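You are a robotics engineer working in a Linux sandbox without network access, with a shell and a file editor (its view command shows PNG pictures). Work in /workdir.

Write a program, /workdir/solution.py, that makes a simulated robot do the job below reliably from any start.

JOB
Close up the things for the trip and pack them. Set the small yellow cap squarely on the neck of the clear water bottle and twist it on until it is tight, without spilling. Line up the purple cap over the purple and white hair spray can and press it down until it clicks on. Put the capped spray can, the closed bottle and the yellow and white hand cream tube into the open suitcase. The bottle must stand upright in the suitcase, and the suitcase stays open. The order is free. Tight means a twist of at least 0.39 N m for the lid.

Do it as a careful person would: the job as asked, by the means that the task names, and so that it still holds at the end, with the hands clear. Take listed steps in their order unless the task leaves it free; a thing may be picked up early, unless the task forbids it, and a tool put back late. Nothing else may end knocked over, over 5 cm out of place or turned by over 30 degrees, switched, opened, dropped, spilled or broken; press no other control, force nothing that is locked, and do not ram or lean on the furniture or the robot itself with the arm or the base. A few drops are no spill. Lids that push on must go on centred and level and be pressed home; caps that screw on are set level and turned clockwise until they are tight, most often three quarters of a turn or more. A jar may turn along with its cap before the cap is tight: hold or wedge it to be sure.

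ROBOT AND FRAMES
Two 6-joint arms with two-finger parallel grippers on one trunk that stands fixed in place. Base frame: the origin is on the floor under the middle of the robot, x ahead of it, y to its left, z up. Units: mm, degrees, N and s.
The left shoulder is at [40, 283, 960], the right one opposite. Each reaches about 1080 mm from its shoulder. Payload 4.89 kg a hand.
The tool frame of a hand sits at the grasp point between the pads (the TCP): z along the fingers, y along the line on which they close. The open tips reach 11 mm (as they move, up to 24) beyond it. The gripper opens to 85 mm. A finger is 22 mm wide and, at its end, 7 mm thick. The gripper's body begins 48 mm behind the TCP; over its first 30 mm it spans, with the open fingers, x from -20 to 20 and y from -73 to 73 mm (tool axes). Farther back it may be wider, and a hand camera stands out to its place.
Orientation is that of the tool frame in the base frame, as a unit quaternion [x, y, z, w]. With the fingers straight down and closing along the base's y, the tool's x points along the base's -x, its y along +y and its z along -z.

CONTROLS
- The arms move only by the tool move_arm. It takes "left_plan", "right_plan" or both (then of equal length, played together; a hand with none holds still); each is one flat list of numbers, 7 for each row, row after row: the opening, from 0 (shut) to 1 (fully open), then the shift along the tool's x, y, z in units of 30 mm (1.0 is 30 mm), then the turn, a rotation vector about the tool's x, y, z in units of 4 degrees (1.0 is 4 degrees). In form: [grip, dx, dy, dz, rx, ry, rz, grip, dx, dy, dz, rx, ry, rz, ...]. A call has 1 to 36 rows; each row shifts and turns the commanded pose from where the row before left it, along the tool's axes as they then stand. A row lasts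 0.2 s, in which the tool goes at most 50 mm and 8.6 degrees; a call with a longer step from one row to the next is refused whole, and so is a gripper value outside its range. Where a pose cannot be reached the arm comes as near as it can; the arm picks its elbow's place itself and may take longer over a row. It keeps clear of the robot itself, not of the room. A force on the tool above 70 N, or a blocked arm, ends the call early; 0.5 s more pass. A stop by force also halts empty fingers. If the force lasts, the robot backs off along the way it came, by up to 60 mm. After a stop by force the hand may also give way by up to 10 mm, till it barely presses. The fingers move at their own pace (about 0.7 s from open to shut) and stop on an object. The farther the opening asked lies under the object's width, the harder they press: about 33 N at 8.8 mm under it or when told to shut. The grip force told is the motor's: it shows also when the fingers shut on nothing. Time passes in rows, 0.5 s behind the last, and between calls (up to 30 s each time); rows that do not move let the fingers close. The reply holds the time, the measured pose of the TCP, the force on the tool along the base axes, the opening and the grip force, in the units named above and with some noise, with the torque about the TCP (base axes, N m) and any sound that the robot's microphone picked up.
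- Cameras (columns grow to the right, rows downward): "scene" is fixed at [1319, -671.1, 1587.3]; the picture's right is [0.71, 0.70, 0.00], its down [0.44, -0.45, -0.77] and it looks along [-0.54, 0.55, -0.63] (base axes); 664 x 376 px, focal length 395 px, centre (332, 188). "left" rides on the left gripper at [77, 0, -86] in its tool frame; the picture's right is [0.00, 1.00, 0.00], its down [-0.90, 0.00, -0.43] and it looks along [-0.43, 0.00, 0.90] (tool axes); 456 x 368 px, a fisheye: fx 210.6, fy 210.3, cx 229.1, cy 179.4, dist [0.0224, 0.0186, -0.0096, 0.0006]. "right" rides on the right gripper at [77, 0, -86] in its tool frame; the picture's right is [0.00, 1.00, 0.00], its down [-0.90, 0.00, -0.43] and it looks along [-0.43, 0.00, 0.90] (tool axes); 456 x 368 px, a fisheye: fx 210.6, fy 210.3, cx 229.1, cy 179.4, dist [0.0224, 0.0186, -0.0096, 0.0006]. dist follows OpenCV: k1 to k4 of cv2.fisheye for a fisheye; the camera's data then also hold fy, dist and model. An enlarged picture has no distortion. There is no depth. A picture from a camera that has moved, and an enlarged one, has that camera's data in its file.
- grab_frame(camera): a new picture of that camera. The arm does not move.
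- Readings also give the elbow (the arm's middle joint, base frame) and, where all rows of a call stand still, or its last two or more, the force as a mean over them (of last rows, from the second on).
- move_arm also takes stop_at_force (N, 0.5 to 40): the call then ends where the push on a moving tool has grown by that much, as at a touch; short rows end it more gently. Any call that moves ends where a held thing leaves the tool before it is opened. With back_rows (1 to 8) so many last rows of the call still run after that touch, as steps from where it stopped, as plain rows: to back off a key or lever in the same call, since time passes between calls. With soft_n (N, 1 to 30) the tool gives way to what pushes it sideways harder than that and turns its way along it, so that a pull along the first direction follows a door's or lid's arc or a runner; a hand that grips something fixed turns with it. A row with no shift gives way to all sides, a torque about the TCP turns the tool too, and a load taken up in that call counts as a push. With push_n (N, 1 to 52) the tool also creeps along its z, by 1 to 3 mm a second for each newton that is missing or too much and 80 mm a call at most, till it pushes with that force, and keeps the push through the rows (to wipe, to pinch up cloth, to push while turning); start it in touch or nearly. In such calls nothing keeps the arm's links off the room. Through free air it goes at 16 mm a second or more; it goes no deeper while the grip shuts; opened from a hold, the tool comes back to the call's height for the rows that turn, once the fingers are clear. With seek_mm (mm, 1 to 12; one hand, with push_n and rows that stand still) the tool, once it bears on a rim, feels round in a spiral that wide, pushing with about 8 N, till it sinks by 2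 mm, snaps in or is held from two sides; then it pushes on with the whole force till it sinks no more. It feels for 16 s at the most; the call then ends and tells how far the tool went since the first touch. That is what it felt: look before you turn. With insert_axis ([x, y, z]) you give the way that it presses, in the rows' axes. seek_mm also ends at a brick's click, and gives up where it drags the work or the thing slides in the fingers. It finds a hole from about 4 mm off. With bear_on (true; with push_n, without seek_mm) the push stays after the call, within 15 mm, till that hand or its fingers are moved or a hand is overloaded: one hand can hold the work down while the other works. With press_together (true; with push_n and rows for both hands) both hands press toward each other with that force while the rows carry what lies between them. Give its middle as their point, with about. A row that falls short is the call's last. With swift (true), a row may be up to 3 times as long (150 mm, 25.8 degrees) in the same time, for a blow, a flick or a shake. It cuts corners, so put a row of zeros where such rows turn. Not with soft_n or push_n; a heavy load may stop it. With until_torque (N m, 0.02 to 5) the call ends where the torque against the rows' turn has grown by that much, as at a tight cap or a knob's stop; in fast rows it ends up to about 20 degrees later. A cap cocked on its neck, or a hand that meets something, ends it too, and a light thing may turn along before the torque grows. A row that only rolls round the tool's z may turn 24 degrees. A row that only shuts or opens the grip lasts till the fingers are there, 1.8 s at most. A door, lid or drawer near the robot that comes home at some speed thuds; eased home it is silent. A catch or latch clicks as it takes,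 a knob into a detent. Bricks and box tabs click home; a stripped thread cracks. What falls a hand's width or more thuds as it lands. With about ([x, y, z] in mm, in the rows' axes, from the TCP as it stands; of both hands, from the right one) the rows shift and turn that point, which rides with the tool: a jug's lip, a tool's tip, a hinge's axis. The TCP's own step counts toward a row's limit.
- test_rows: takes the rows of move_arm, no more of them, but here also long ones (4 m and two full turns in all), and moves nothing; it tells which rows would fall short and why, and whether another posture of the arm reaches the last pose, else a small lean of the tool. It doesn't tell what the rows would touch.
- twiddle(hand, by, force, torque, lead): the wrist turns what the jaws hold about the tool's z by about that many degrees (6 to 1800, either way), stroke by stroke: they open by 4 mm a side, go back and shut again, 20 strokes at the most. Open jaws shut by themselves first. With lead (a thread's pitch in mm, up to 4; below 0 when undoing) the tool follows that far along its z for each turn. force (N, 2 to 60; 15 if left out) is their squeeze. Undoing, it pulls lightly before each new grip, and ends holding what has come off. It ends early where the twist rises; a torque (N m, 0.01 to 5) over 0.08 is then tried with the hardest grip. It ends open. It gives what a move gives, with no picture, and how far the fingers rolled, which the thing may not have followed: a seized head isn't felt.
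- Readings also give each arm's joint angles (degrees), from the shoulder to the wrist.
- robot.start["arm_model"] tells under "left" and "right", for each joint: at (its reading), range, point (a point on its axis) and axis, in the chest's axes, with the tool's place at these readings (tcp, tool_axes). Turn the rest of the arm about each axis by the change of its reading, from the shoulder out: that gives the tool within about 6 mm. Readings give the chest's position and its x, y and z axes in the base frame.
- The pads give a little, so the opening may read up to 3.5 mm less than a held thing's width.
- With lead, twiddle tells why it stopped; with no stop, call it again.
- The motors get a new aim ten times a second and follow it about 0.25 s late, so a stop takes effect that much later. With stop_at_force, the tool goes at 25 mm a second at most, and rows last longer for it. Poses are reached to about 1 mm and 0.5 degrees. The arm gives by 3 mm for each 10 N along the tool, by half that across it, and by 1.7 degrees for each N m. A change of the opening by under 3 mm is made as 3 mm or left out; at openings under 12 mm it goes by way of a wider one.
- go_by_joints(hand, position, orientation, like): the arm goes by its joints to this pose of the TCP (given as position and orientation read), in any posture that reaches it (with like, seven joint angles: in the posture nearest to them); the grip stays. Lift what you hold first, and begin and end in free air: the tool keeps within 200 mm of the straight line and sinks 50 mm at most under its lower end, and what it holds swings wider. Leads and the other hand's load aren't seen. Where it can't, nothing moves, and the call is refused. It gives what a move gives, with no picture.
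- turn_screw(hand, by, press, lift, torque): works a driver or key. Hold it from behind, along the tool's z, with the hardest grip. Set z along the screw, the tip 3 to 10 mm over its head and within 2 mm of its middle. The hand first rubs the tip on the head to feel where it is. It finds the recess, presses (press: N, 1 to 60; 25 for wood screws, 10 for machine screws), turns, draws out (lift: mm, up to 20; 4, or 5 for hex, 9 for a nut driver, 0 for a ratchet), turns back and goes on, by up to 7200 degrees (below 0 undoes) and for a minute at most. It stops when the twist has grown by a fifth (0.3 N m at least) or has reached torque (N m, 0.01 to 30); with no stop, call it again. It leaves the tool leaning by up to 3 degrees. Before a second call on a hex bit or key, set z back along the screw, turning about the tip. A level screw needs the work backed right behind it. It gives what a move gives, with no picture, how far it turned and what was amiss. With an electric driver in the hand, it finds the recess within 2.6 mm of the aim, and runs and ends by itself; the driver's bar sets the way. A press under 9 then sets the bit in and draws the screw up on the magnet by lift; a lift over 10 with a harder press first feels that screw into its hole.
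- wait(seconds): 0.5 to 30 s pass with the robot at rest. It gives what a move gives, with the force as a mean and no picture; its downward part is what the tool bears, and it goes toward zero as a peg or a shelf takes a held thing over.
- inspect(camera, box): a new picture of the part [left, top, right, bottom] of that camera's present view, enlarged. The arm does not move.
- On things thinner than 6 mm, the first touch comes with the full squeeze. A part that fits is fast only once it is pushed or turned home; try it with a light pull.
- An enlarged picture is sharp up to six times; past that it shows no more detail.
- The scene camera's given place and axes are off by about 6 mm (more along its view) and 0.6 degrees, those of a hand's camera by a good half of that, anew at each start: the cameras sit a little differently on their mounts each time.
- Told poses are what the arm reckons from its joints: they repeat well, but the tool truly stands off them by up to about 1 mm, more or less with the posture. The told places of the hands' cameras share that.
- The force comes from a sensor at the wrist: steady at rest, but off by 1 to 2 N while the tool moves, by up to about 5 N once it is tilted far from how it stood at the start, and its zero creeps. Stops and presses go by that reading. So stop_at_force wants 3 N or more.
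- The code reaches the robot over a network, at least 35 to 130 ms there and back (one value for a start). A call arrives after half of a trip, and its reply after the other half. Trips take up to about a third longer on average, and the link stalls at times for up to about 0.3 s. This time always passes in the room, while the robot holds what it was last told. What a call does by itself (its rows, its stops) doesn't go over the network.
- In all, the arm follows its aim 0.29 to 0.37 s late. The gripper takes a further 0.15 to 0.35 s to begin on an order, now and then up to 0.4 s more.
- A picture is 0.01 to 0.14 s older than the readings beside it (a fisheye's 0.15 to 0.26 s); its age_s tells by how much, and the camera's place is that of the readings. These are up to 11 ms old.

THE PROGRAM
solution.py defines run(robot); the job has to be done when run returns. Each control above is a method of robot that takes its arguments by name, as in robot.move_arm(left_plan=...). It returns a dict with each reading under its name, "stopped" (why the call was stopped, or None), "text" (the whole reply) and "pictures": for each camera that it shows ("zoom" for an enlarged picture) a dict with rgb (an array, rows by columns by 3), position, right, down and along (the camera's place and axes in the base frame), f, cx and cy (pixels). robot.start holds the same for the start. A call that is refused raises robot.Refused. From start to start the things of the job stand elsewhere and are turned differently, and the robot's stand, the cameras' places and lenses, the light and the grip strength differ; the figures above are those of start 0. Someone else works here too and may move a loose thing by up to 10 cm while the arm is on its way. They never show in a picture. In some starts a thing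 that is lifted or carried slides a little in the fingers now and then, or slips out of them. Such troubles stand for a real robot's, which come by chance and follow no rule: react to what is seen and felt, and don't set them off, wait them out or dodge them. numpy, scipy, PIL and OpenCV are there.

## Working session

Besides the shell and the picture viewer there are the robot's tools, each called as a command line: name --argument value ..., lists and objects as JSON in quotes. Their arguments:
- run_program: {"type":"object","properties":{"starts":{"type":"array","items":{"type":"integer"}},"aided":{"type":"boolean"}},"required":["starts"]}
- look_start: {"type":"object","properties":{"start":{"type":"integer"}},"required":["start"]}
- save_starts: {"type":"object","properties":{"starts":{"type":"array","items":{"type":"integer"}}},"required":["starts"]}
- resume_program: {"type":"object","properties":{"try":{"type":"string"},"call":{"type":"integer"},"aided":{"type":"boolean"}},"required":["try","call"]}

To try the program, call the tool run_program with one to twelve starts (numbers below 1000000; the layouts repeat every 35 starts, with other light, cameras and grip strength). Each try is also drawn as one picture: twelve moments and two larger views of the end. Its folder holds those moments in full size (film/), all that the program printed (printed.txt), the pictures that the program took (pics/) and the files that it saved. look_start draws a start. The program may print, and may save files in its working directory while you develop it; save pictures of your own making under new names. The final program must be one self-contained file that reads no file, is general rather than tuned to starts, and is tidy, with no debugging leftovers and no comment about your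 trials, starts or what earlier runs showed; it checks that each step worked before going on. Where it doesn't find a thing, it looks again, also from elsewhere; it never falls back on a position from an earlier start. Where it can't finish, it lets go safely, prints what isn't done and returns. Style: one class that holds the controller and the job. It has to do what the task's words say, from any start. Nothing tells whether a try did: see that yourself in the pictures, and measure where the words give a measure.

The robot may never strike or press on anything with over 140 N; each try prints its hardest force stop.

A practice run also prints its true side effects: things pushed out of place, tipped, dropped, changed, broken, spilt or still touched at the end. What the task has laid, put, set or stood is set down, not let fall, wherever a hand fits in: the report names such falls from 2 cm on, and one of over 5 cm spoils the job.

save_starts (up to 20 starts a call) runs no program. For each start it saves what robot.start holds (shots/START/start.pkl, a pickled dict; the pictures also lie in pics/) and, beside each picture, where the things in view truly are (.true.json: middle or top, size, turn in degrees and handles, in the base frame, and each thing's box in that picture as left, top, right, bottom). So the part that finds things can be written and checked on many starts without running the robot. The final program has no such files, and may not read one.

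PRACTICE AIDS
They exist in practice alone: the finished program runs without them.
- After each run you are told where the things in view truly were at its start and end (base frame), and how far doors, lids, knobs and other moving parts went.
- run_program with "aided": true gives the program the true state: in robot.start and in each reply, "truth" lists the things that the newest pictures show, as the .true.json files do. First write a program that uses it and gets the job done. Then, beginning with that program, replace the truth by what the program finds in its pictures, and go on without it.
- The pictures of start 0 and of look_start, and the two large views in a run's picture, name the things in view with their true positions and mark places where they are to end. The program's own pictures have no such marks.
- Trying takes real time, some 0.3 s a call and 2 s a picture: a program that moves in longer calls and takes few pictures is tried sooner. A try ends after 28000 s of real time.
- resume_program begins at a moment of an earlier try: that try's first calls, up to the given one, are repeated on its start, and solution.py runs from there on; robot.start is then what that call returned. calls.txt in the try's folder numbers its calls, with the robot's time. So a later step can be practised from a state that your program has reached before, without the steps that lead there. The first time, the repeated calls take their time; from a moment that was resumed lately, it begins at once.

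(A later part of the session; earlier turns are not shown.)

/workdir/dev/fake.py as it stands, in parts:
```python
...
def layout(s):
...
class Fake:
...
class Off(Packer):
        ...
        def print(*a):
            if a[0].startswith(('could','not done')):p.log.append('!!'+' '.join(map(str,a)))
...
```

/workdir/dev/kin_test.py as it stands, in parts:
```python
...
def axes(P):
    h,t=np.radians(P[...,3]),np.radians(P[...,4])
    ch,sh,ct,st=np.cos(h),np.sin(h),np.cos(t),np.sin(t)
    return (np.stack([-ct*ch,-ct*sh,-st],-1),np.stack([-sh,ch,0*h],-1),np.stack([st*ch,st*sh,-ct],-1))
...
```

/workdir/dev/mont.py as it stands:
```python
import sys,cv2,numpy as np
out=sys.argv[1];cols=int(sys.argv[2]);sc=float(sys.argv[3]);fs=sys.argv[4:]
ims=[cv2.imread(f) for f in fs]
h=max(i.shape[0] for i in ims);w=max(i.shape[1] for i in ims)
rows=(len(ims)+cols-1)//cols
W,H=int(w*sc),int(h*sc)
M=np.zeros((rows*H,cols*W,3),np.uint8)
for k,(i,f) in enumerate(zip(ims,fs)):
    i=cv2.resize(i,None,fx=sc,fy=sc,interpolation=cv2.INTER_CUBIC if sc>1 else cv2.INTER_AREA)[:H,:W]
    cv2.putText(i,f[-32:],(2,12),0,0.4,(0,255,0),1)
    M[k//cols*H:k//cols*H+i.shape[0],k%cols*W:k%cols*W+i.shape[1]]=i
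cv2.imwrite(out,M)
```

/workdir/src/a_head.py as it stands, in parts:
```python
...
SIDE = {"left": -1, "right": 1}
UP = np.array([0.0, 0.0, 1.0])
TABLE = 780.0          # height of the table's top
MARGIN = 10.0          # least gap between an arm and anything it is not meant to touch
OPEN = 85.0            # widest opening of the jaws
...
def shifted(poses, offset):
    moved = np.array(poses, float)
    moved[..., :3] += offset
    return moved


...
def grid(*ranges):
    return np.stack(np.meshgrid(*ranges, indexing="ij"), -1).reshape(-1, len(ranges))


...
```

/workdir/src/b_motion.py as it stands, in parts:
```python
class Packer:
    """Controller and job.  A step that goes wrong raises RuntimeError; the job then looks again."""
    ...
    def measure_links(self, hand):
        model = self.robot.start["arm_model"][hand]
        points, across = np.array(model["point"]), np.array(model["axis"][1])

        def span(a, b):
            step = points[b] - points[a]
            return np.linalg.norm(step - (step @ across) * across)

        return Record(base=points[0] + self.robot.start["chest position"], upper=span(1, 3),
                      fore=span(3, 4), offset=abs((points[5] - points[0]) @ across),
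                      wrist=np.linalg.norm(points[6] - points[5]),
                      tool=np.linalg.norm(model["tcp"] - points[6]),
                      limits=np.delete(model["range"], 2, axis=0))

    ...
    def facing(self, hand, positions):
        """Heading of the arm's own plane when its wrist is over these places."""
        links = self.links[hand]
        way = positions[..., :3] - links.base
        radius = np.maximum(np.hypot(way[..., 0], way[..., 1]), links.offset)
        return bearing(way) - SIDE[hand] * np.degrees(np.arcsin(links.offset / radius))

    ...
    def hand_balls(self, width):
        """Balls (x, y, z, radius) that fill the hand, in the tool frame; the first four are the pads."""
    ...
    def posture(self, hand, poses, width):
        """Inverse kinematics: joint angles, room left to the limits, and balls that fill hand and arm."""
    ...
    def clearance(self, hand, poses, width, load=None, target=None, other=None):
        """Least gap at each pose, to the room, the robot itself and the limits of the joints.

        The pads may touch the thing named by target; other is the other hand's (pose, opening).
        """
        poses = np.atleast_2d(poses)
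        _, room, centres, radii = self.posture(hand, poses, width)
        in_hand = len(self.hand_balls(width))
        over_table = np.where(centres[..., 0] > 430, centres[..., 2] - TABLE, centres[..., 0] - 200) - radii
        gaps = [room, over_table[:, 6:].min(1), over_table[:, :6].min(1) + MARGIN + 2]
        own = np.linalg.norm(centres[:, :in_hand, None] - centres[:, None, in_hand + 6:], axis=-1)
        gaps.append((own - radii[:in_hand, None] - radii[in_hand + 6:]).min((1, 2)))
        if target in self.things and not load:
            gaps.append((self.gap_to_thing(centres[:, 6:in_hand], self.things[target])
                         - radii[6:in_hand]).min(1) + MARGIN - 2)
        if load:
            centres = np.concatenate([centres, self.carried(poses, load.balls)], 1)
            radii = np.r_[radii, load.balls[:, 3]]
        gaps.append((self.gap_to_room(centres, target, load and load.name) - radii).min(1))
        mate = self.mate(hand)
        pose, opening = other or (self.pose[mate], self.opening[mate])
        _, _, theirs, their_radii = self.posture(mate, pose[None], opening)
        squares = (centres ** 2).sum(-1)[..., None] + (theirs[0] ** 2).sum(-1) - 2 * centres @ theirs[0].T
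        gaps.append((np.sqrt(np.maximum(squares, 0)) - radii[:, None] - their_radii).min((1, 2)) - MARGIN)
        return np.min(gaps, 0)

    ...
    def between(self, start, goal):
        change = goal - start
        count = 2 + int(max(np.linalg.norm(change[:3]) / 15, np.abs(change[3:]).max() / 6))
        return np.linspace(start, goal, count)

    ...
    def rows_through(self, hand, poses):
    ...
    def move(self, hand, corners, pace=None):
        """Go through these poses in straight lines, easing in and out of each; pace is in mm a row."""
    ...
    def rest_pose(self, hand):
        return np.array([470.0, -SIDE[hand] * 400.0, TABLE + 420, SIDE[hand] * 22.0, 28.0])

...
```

```bash
cd /workdir; cat > /tmp/t.py <<'E'
import sys;sys.argv=sys.argv[:1]
exec(open('dev/fake.py').read())
p=Off(Fake(0));p.things,p.case,o=layout(0)
print(p.links['left'])
for h in SIDE:
  for pose in (p.pose[h],p.rest_pose(h)):
    j,room,c,r=p.posture(h,pose[None],85);n=len(p.hand_balls(85))
    own=np.linalg.norm(c[0,:n,None]-c[0,None,n+6:],axis=-1)-r[:n,None]-r[n+6:]
    print(pose,j,room,p.clearance(h,pose,85),own.min(),np.unravel_index(own.argmin(),own.shape),n)
E
python3 /tmp/t.py
```

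```text
namespace(base=array([ 59.6, 420.1, 960.1]), upper=np.float64(424.9766340839738), fore=np.float64(392.0056840251635), offset=np.float64(133.98336), wrist=np.float64(141.40017680328407), tool=np.float64(142.1001407458838), limits=array([[-170.,  170.],
       [ -95.,  112.],
       [   2.,  164.],
       [ -66.,  273.],
       [-170.,  170.],
       [-175.,  175.]]))
[ 5.17200000e+02  2.17000000e+02  1.18630000e+03 -1.42108547e-14
  1.14591521e-01] [[  8.41566089  -6.41899444 104.37998192  98.07434512  90.01677085
    8.4156443 ]] [119.24003617] [-271.35312254] 127.47764542676342 (np.int64(18), np.int64(5)) 21
[ 470.  400. 1200.  -22.   28.] [[-23.40848573 -27.77536532 126.59353607 119.28803608  70.4685155
  -41.84851573]] [74.81292787] [-384.14210394] 119.10887058878899 (np.int64(18), np.int64(5)) 21
[ 5.24400000e+02 -1.98800000e+02  1.17510000e+03  1.77635684e-15
  0.00000000e+00] [[ 10.34436718  -4.15187554 103.98177089  99.82989535  90.
   10.34436718]] [120.03645823] [-259.60785546] 130.10619765778623 (np.int64(18), np.int64(5)) 21
[ 470. -400. 1200.   22.   28.] [[-23.44616155 -27.7755702  126.61302109 119.29479005  70.45534357
  -41.88597067]] [74.77395781] [-384.12057455] 119.1355609898869 (np.int64(18), np.int64(5)) 21
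```

```bash
cd /workdir; python3 - <<'E'
p='src/b_motion.py';s=open(p).read()
s=s.replace('''        points, across = np.array(model["point"]), np.array(model["axis"][1])

        def span(a, b):
            step = points[b] - points[a]
            return np.linalg.norm(step - (step @ across) * across)

        return Record(base=points[0] + self.robot.start["chest position"], upper=span(1, 3),
                      fore=span(3, 4), offset=abs((points[5] - points[0]) @ across),
                      wrist=np.linalg.norm(points[6] - points[5]),
                      tool=np.linalg.norm(model["tcp"] - points[6]),
''','''        points, axes = np.array(model["point"]), np.array(model["axis"])

        def apart(first, second):
            return np.linalg.norm(np.cross(points[second] - points[first], axes[second]))

        return Record(base=points[0] + self.robot.start["chest position"], upper=apart(1, 3),
                      fore=apart(3, 4), wrist=apart(5, 6), offset=abs((points[5] - points[0]) @ axes[1]),
                      tool=abs((model["tcp"] - points[5]) @ axes[6]),
''')
s=s.replace('''        over_table = np.where(centres[..., 0] > 430, centres[..., 2] - TABLE, centres[..., 0] - 200) - radii
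        gaps = [room, over_table[:, 6:].min(1), over_table[:, :6].min(1) + MARGIN + 2]
''','''        over_table = centres[..., 2] - TABLE - radii
        gaps = [room, over_table[:, 4:].min(1), over_table[:, :4].min(1) + 40,
                centres[:, :in_hand + 6, 0].min(1) - STAND_FRONT]
''')
s=s.replace('''centres[:, 6:in_hand], self.things[target])
                         - radii[6:in_hand]).min(1) + MARGIN - 2)''','''centres[:, 4:in_hand], self.things[target])
                         - radii[4:in_hand]).min(1) * 3 + MARGIN + 3)''')
open(p,'w').write(s)
p='src/a_head.py';s=open(p).read()
s=s.replace('MARGIN = 10.0 ','STAND_FRONT = 200.0    # hands and wrists stay ahead of the robot\'s own stand\nMARGIN = 10.0 ')
open(p,'w').write(s)
E
python3 dev/fake.py 0 1 4
```

```text
0 cpu10 sim171 bottle:r208/50 h12>-12@1018,-397 | can:r143/50 h24>0@1011,-250 | tube:l116/50 h83>-24@773,8 | tube:r116/40 h-24>0@1013,-135
1 cpu12 sim172 bottle:l92/62 h-36>-36@656,-167 | bottle:r208/50 h12>-12@968,-397 | can:r143/50 h36>-0@961,-250 | tube:r116/40 h40>0@963,-135
4 cpu67 sim137 !!could not screw the lid on the bottle: found no way to move the bottle to a better place | cap:l30/30 h12>-156@735,77 | can:l143/-50 h72>120@940,-78 | !!could not pack the tube: found no way to move the tube to a better place | !!could not screw the lid on the bottle: found no way to move the bottle to a better place | !!could not pack the tube: found no way to move the tube to a better place | !!could not screw the lid on the bottle: found no way to move the bottle to a better place | !!could not pack the tube: found no way to move the tube to a better place | !!could not screw the lid on the bottle: found no way to move the bottle to a better place | !!could not pack the tube: found no way to move the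 tube to a better place | !!not done: screw the lid on the bottle | !!not done: pack the bottle | !!not done: pack the tube
```

```bash
cd /workdir; cat > dev/log.py <<'E'


# ======================= development logging
import pickle, time
class Spy:
    def __init__(s,robot):
        s.robot=robot;s.start=robot.start;s.Refused=robot.Refused;s.truth={};s.n=0;s.last=robot.start;s.note(robot.start)
    def note(s,r):
        s.fresh=set()
        for t in r.get('truth',[]) or []:
            k={'water bottle':'bottle','hair spray can':'can','hand cream tube':'tube'}.get(t['name'],t['name'])
            if k=='lid' and max(t['size'])>40:k='cap'
            if k=='weekend case' and 'top' not in t:continue
            old=s.truth.get(k)
            if old and k in('bottle','can','tube','lid','cap') and (np.abs(np.subtract(old['centre'],t['centre'])).max()>2 or abs(old['tilt']-t['tilt'])>2):
                print('      TRUTH',k,t['centre'],'yaw',t['yaw'],'tilt',t['tilt'])
            s.truth[k]=t;s.fresh.add(k)
    def __getattr__(s,name):
        f=getattr(s.robot,name)
        def call(**k):
            r=f(**k);s.n+=1
            if 'time' in r:s.last=r
            if name=='move_arm':
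                h='left' if 'left_plan' in k else 'right'
                ex=[l[:150] for l in r['text'].split('\n') if not l.startswith(('time','left_','right_','chest','right joints','left joints'))]
                ex=['touch' if 'as much as was asked' in l else l for l in ex]
                o={a:b for a,b in k.items() if 'plan' not in a}
                print(f"    #{s.n} {r['time']} {h[0]} n={len(k[h+'_plan'])//7} {o or ''} p={r[h+'_position']} F={r[h+'_contact_force']} Tz={r[h+'_ft_torque'][2]} w={r[h+'_gripper_width']} g={r[h+'_grip_force']} q7={r[h+'_joint angles'][6]} {ex or ''}")
            s.note(r)
            return r
        return call
E
cat > dev/aided.py <<'E'
class Aided(Packer):
    def true_thing(s,n):
        t=s.robot.truth[n];L={'bottle':213,'can':154,'tube':140,'lid':13,'cap':43}[n]
        if t['tilt']>10: print('TILTED',t);raise SystemExit
        return Record(name=n,foot=np.array([*t['centre'][:2],t['foot_top_z'][0]]),axis=UP,yaw=t['yaw'])
    def review(s):
        for c in('left','right','scene'):s.robot.grab_frame(camera=c)
        for n in list(s.things):
            if n in('bottle','can','tube','lid','cap'):s.things[n]=s.true_thing(n)
    def survey(s):
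        for h in SIDE:
            s.move(h,[shifted(s.pose[h],(0,0,0)),s.rest_pose(h)])
        s.review();T=s.robot.truth
        c=np.array(T['weekend case']['top'][:2]);s.case=Record(centre=np.array([*c,780.]),yaw=T['weekend case']['yaw'])
        s.things={n:s.true_thing(n) for n in('bottle','can','tube','lid','cap') if n in T}
        o=s.things['cap'].foot[:2]-(-340,230) if 'cap' in T else s.things['lid'].foot[:2]+(360,30)
        th=lambda n,xy,axis=UP,z=780:Record(name=n,foot=np.array([*xy[:2],z],float),axis=np.array(axis,float),yaw=0)
        s.things.setdefault('lid',th('lid',o+(-360,-30)));s.things.setdefault('cap',th('cap',o+(-340,230)))
        s.things['wash bag']=th('wash bag',o+(-300,-392),(0,1,0),828);s.things['iron']=th('iron',o+(-125,330),(1,0,0),825)
        g=grid(np.arange(o[0]-390,o[0]-100,35),np.arange(o[1]-200,o[1]+700,35),[780.]);s.bare_table=g[(g[:,0]<o[0]-230)|(g[:,1]<o[1]+420)]
    def sight(s,h,t):
        s.robot.grab_frame(camera=h)
        if t.name not in s.robot.fresh: print('not fresh',t.name)
        n=s.true_thing(t.name);d=np.linalg.norm(n.foot-t.foot);t.foot=n.foot;t.yaw=n.yaw
        if d>20: raise RuntimeError(f'{t.name} moved {d}')
        return d
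    def pinpoint(s,h,t,p):
        s.sight(h,t);s.move(h,p);s.sight(h,t)
    def check_hold(s,h):
        s.robot.grab_frame(camera=h);super().check_hold(h)
def run(robot):
    try: Aided(Spy(robot)).run()
    except SystemExit: robot.grab_frame(camera='scene')
    print('END')
E
cat > dev/build.sh <<'E'
cd /workdir
case $1 in
aided) cat src/a_head.py src/b_motion.py src/d_skills.py dev/log.py dev/aided.py > solution.py;;
log) cat src/a_head.py src/b_motion.py src/c_vision.py src/d_skills.py dev/log.py dev/logrun.py > solution.py;;
final) cat src/a_head.py src/b_motion.py src/c_vision.py src/d_skills.py > solution.py;;
esac
python3 -m py_compile solution.py
E
sh dev/build.sh aided
```

```text
(no output)
```

run_program --starts '[0]' --aided true

```text
start 0: the program crashed; ended at 15 s after 12 calls; force stops 0; side effects: none; picture: runs/009_start0/film.png
truly, at the start (base frame, mm): water bottle middle [717.0, -141.0, 886.0], turned 151.0 degrees; hair spray can middle [696.0, 76.0, 857.0], turned -143.0 degrees; weekend case top [1100.0, -250.0, 786.0], turned 0.0 degrees; hand cream tube middle [755.0, 448.0, 850.0], turned -97.0 degrees; hair spray button middle [696.0, 76.0, 931.0], slid to -0.0 (shut 0.0, open 3.0); lid middle [740.0, -280.0, 786.0], turned 0.0 degrees
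truly, at the end (base frame, mm): water bottle middle [717.0, -141.0, 886.0], turned 151.0 degrees; hair spray can middle [696.0, 76.0, 857.0], turned -143.0 degrees; weekend case top [1100.0, -250.0, 786.0], turned 0.0 degrees; hand cream tube middle [755.0, 448.0, 850.0], turned -97.0 degrees; lid middle [740.0, -280.0, 786.0], turned 0.0 degrees; hair spray button middle [696.0, 76.0, 931.0], slid to -0.0 (shut 0.0, open 3.0); lid middle [760.0, -20.0, 801.0], turned 0.0 degrees; left hasp middle [894.0, -90.0, 873.0], turned to 100.0 degrees (shut 0.0, open 100.0); right hasp middle [894.0, -410.0, 873.0], turned to 100.0 degrees (shut 0.0, open 100.0); wash bag middle [800.0, -530.0, 822.0]; right table drawer middle [880.0, -350.0, 664.0], slid to -0.0 (shut 0.0, open 340.0)
truly, parts that move: hair spray button slides from 0 (shut) to 3 (open) mm: -0 at the start, -0 to -0 on the way, -0 at the end; left hasp turns from 0 (shut) to 100 (open) degrees: 100 at the start, 100 to 100 on the way, 100 at the end; right hasp turns from 0 (shut) to 100 (open) degrees: 100 at the start, 100 to 100 on the way, 100 at the end; right table drawer slides from 0 (shut) to 340 (open) mm: -0 at the start, -0 to -0 on the way, -0 at the end
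6] Tz=0.01 w=85.1 g=0.0 q7=-49.0 
next: screw the lid on the bottle
    #6 5.3 l n=1  p=[470.3, 400.1, 1200.4] F=[0.8, -1.2, -0.8] Tz=0.1 w=85.1 g=0.0 q7=-48.9 
    #7 10.2 l n=21  p=[639.3, -175.9, 985.4] F=[-0.2, -3.0, -1.6] Tz=0.55 w=85.1 g=0.0 q7=43.1 ["left hand out of reach, approached as far as the arm can: row 19 (row 19: the arm would meet the robot's body; short by 27.0 mm and 3.0 degrees)"]
could not screw the lid on the bottle: the left arm fell short
    #8 11.1 r n=1  p=[469.8, -399.8, 1200.2] F=[1.5, 0.2, -0.2] Tz=0.01 w=85.1 g=0.2 q7=-48.7 
    #9 12.4 r n=3  p=[448.1, -408.9, 1244.5] F=[1.0, 0.0, -0.6] Tz=0.0 w=85.1 g=0.1 q7=-53.2 
    #10 13.7 r n=3  p=[470.6, -399.7, 1200.0] F=[1.1, -0.2, 0.6] Tz=0.04 w=85.1 g=0.1 q7=-48.7 
    #11 14.6 l n=1  p=[639.4, -175.8, 985.3] F=[0.1, -3.0, -1.6] Tz=0.57 w=85.1 g=0.0 q7=43.2 
    #12 15.4 l n=3  p=[638.7, -176.7, 986.4] F=[0.1, -3.6, -1.3] Tz=0.62 w=85.1 g=0.0 q7=43.3 ["left hand out of reach, approached as far as the arm can: row 1 (row 1: the arm would meet the robot's body; short by 11.0 mm and 0.0 degrees)"]
Traceback (most recent call last):
  File "solution.py", line 871, in run
    step()
    ~~~~^^
  File "solution.py", line 765, in close_bottle
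    self.close_in("left", bottle, plan.grasp, plan.hold)
    ~~~~~~~~~~~~~^^^^^^^^^^^^^^^^^^^^^^^^^^^^^^^^^^^^^^^
  File "solution.py", line 580, in close_in
    self.travel(hand, backed_off(pose))
    ~~~~~~~~~~~^^^^^^^^^^^^^^^^^^^^^^^^
  File "solution.py", line 387, in travel
    return self.move(hand, corners)
           ~~~~~~~~~^^^^^^^^^^^^^^^
  File "solution.py", line 380, in move
    raise RuntimeError(f"the {hand} arm fell short")
RuntimeError: the left arm fell short

During handling of the above exception, another exception occurred:

Traceback (most recent call last):
  File "solution.py", line 945, in run
    try: Aided(Spy(robot)).run()
         ~~~~~~~~~~~~~~~~~~~~~^^
  File "solution.py", line 875, in run
    self.recover()
    ~~~~~~~~~~~~^^
  File "solution.py", line 858, in recover
    self.move(hand, backed_off(self.pose[hand], 50))
    ~~~~~~~~~^^^^^^^^^^^^^^^^^^^^^^^^^^^^^^^^^^^^^^^
  File "solution.py", line 380, in move
    raise RuntimeError(f"the {hand} arm fell short")
RuntimeError: the left arm fell short
```

```bash
cd /workdir; ls runs/009_start0/film; python3 dev/mont.py view/a.png 2 1 $(ls runs/009_start0/film/* | tail -2)
```

```text
00_0s.png
01_0s.png
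02_4s.png
03_4s.png
04_4s.png
05_10s.png
06_10s.png
07_15s.png
08_15s.png
09_15s.png
10_15s.png
11_15s.png
```

View /workdir/view/a.png

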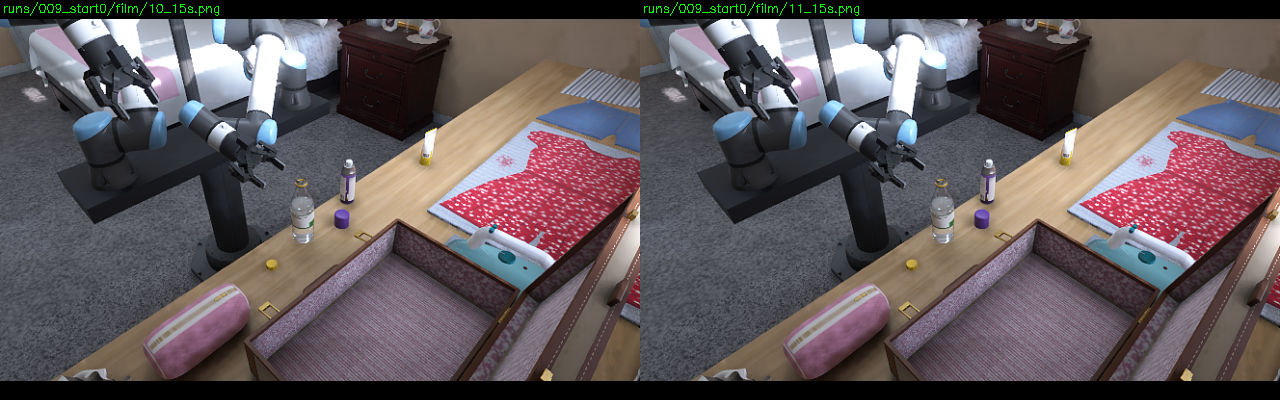

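```bash
cd /workdir; cat > dev/e5.py <<'E'
def run(robot):
    p=Packer(robot)
    for h in SIDE:p.move(h,p.rest_pose(h))
    out=[];rng=np.random.default_rng(1)
    while len(out)<900:
        h=('left','right')[len(out)%2]
        g=np.array([rng.uniform(400,1050),rng.uniform(-500,500),rng.uniform(800,1350),0,rng.uniform(-65,75)])
        g[3]=p.facing(h,g)+rng.uniform(-165,165)
        if p.clearance(h,p.between(p.pose[h],g),85).min()<3:continue
        rows=p.rows_through(h,np.linspace(p.pose[h],g,9)[1:])
        r=robot.test_rows(**{h+'_plan':[float(v) for row in rows for v in (1,*np.divide(row,(30,30,30,4,4,4)))]})
        out.append((h,p.pose[h],g,r['text']))
    pickle.dump(out,open('probe.pkl','wb'))
E
cat src/a_head.py src/b_motion.py dev/log.py dev/e5.py > solution.py
```

```text
(no output)
```

run_program --starts '[0]'

```text
start 0: the program ran to its end; ended at 67 s after 902 calls; force stops 0; side effects: none; picture: runs/010_start0/film.png
truly, at the start (base frame, mm): water bottle middle [717.0, -141.0, 886.0], turned 151.0 degrees; hair spray can middle [696.0, 76.0, 857.0], turned -143.0 degrees; weekend case top [1100.0, -250.0, 786.0], turned 0.0 degrees; hand cream tube middle [755.0, 448.0, 850.0], turned -97.0 degrees; hair spray button middle [696.0, 76.0, 931.0], slid to -0.0 (shut 0.0, open 3.0); lid middle [740.0, -280.0, 786.0], turned 0.0 degrees
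truly, at the end (base frame, mm): water bottle middle [717.0, -141.0, 886.0], turned 151.0 degrees; hair spray can middle [696.0, 76.0, 857.0], turned -143.0 degrees; weekend case top [1100.0, -250.0, 786.0], turned 0.0 degrees; hand cream tube middle [755.0, 448.0, 850.0], turned -97.0 degrees
truly, parts that move: hair spray button slides from 0 (shut) to 3 (open) mm: -0 at the start, -0 to -0 on the way, -0 at the end
```

```bash
cd /workdir; python3 - <<'E'
import pickle,re,collections
o=pickle.load(open('runs/010_start0/probe.pkl','rb'))
c=collections.Counter(re.sub(r'[-\d.]+','#',t)[:140] for h,a,g,t in o)
for k,v in c.most_common(8):print(v,k)
print([t for h,a,g,t in o if 'every' not in t][:2])
E
```

```text
892 every row is in reach
2 right hand would fall short: row # (row #: the arm would meet the robot's body; short by # mm and # degrees; no clear posture reaches the la
2 left hand would fall short: row # (row #: the arm would meet the robot's body; short by # mm and # degrees; no clear posture reaches the las
2 left hand would fall short: row #, #, # (row #: the arm would meet the robot's body; short by # mm and # degrees; another posture of the arm
1 left hand would fall short: row #, # (row #: the arm would meet the robot's body; short by # mm and # degrees; no clear posture reaches the 
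1 right hand would fall short: row #, # (row #: the arm would meet the robot's body; short by # mm and # degrees; no clear posture reaches the
["left hand would fall short: row 7, 8 (row 7: the arm would meet the robot's body; short by 4.0 mm and 0.0 degrees; no clear posture reaches the last pose from here; it does with the tool turned by [-5.0, -2.0, -14.0] degrees about the base axes)", "right hand would fall short: row 8 (row 8: the arm would meet the robot's body; short by 38.0 mm and 8.0 degrees; no clear posture reaches the last pose from here; it does with the tool turned by [-5.0, 5.0, -13.0] degrees about the base axes)"]
```

```bash
cd /workdir; cat > /tmp/t.py <<'E'
import sys,re;sys.argv=sys.argv[:1]
exec(open('dev/fake.py').read())
p=Off(Fake(0))
o=pickle.load(open('runs/010_start0/probe.pkl','rb'))
for px in (0,):
  ok=[];bad=[]
  for h,a,g,t in o:
    P=np.linspace(a,g,9)[1:];j,room,c,r=p.posture(h,P,85)
    d=np.hypot(c[...,0]-px,c[...,1])-r
    if 'every' in t: ok.append(d.min())
    else:
        k=int(re.search(r'row (\d+)',t)[1])-1;bad.append((round(d[k].min()),int(d[k].argmin()),round(d[k-1].min()),re.search(r'short by (\S+)',t)[1],P[k].round().tolist(),j[k].round().tolist()))
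  print(np.sort(ok)[:12].round());[print(b) for b in bad]
E
python3 /tmp/t.py
```

```text
[30. 39. 57. 62. 65. 70. 72. 73. 76. 80. 85. 87.]
(135, 35, 176, '4.0', [484.0, -62.0, 1057.0, 15.0, 63.0], [55.0, 24.0, 104.0, 163.0, 147.0, 50.0])
(156, 35, 176, '38.0', [639.0, -57.0, 1129.0, -45.0, 62.0], [39.0, 26.0, 83.0, 120.0, 151.0, 76.0])
(152, 40, 163, '42.0', [760.0, -136.0, 1091.0, -152.0, -64.0], [43.0, 56.0, 43.0, 132.0, 149.0, -128.0])
(243, 36, 238, '7.0', [524.0, 231.0, 1226.0, 44.0, 63.0], [31.0, -4.0, 108.0, 132.0, 149.0, 58.0])
(229, 36, 230, '17.0', [783.0, -474.0, 1095.0, -70.0, 66.0], [2.0, 32.0, 86.0, 154.0, 150.0, 50.0])
(230, 36, 231, '17.0', [968.0, -487.0, 1239.0, -68.0, 67.0], [0.0, 62.0, 13.0, 114.0, 149.0, 45.0])
(227, 37, 228, '4.0', [765.0, 322.0, 986.0, 66.0, 58.0], [13.0, 36.0, 88.0, 141.0, 146.0, 70.0])
(226, 37, 227, '47.0', [688.0, 341.0, 961.0, 79.0, 63.0], [14.0, 32.0, 95.0, 121.0, 152.0, 97.0])
```

```bash
cd /workdir; ls; ls src dev runs; wc -l src/*.py dev/*.py
```

```text
__pycache__
dev
pics
runs
shots
solution.py
src
start0
view
dev:
aided.py
base.py
build.sh
e1.py
e2.py
e3.py
e4.py
e5.py
fake.py
kin_test.py
log.py
mont.py
truth.py
util.py

runs:
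002_start1
004_start0
005_start0
006_start0
007_start0
008_start20
008_start4
008_start8
008_start9
009_start0
010_start0

src:
a_head.py
b_motion.py
d_skills.py
  105 src/a_head.py
  316 src/b_motion.py
  461 src/d_skills.py
   34 dev/aided.py
   68 dev/base.py
   27 dev/e1.py
   35 dev/e2.py
   31 dev/e3.py
   19 dev/e4.py
   13 dev/e5.py
   49 dev/fake.py
   41 dev/kin_test.py
   31 dev/log.py
   12 dev/mont.py
   16 dev/truth.py
   27 dev/util.py
 1285 total
```

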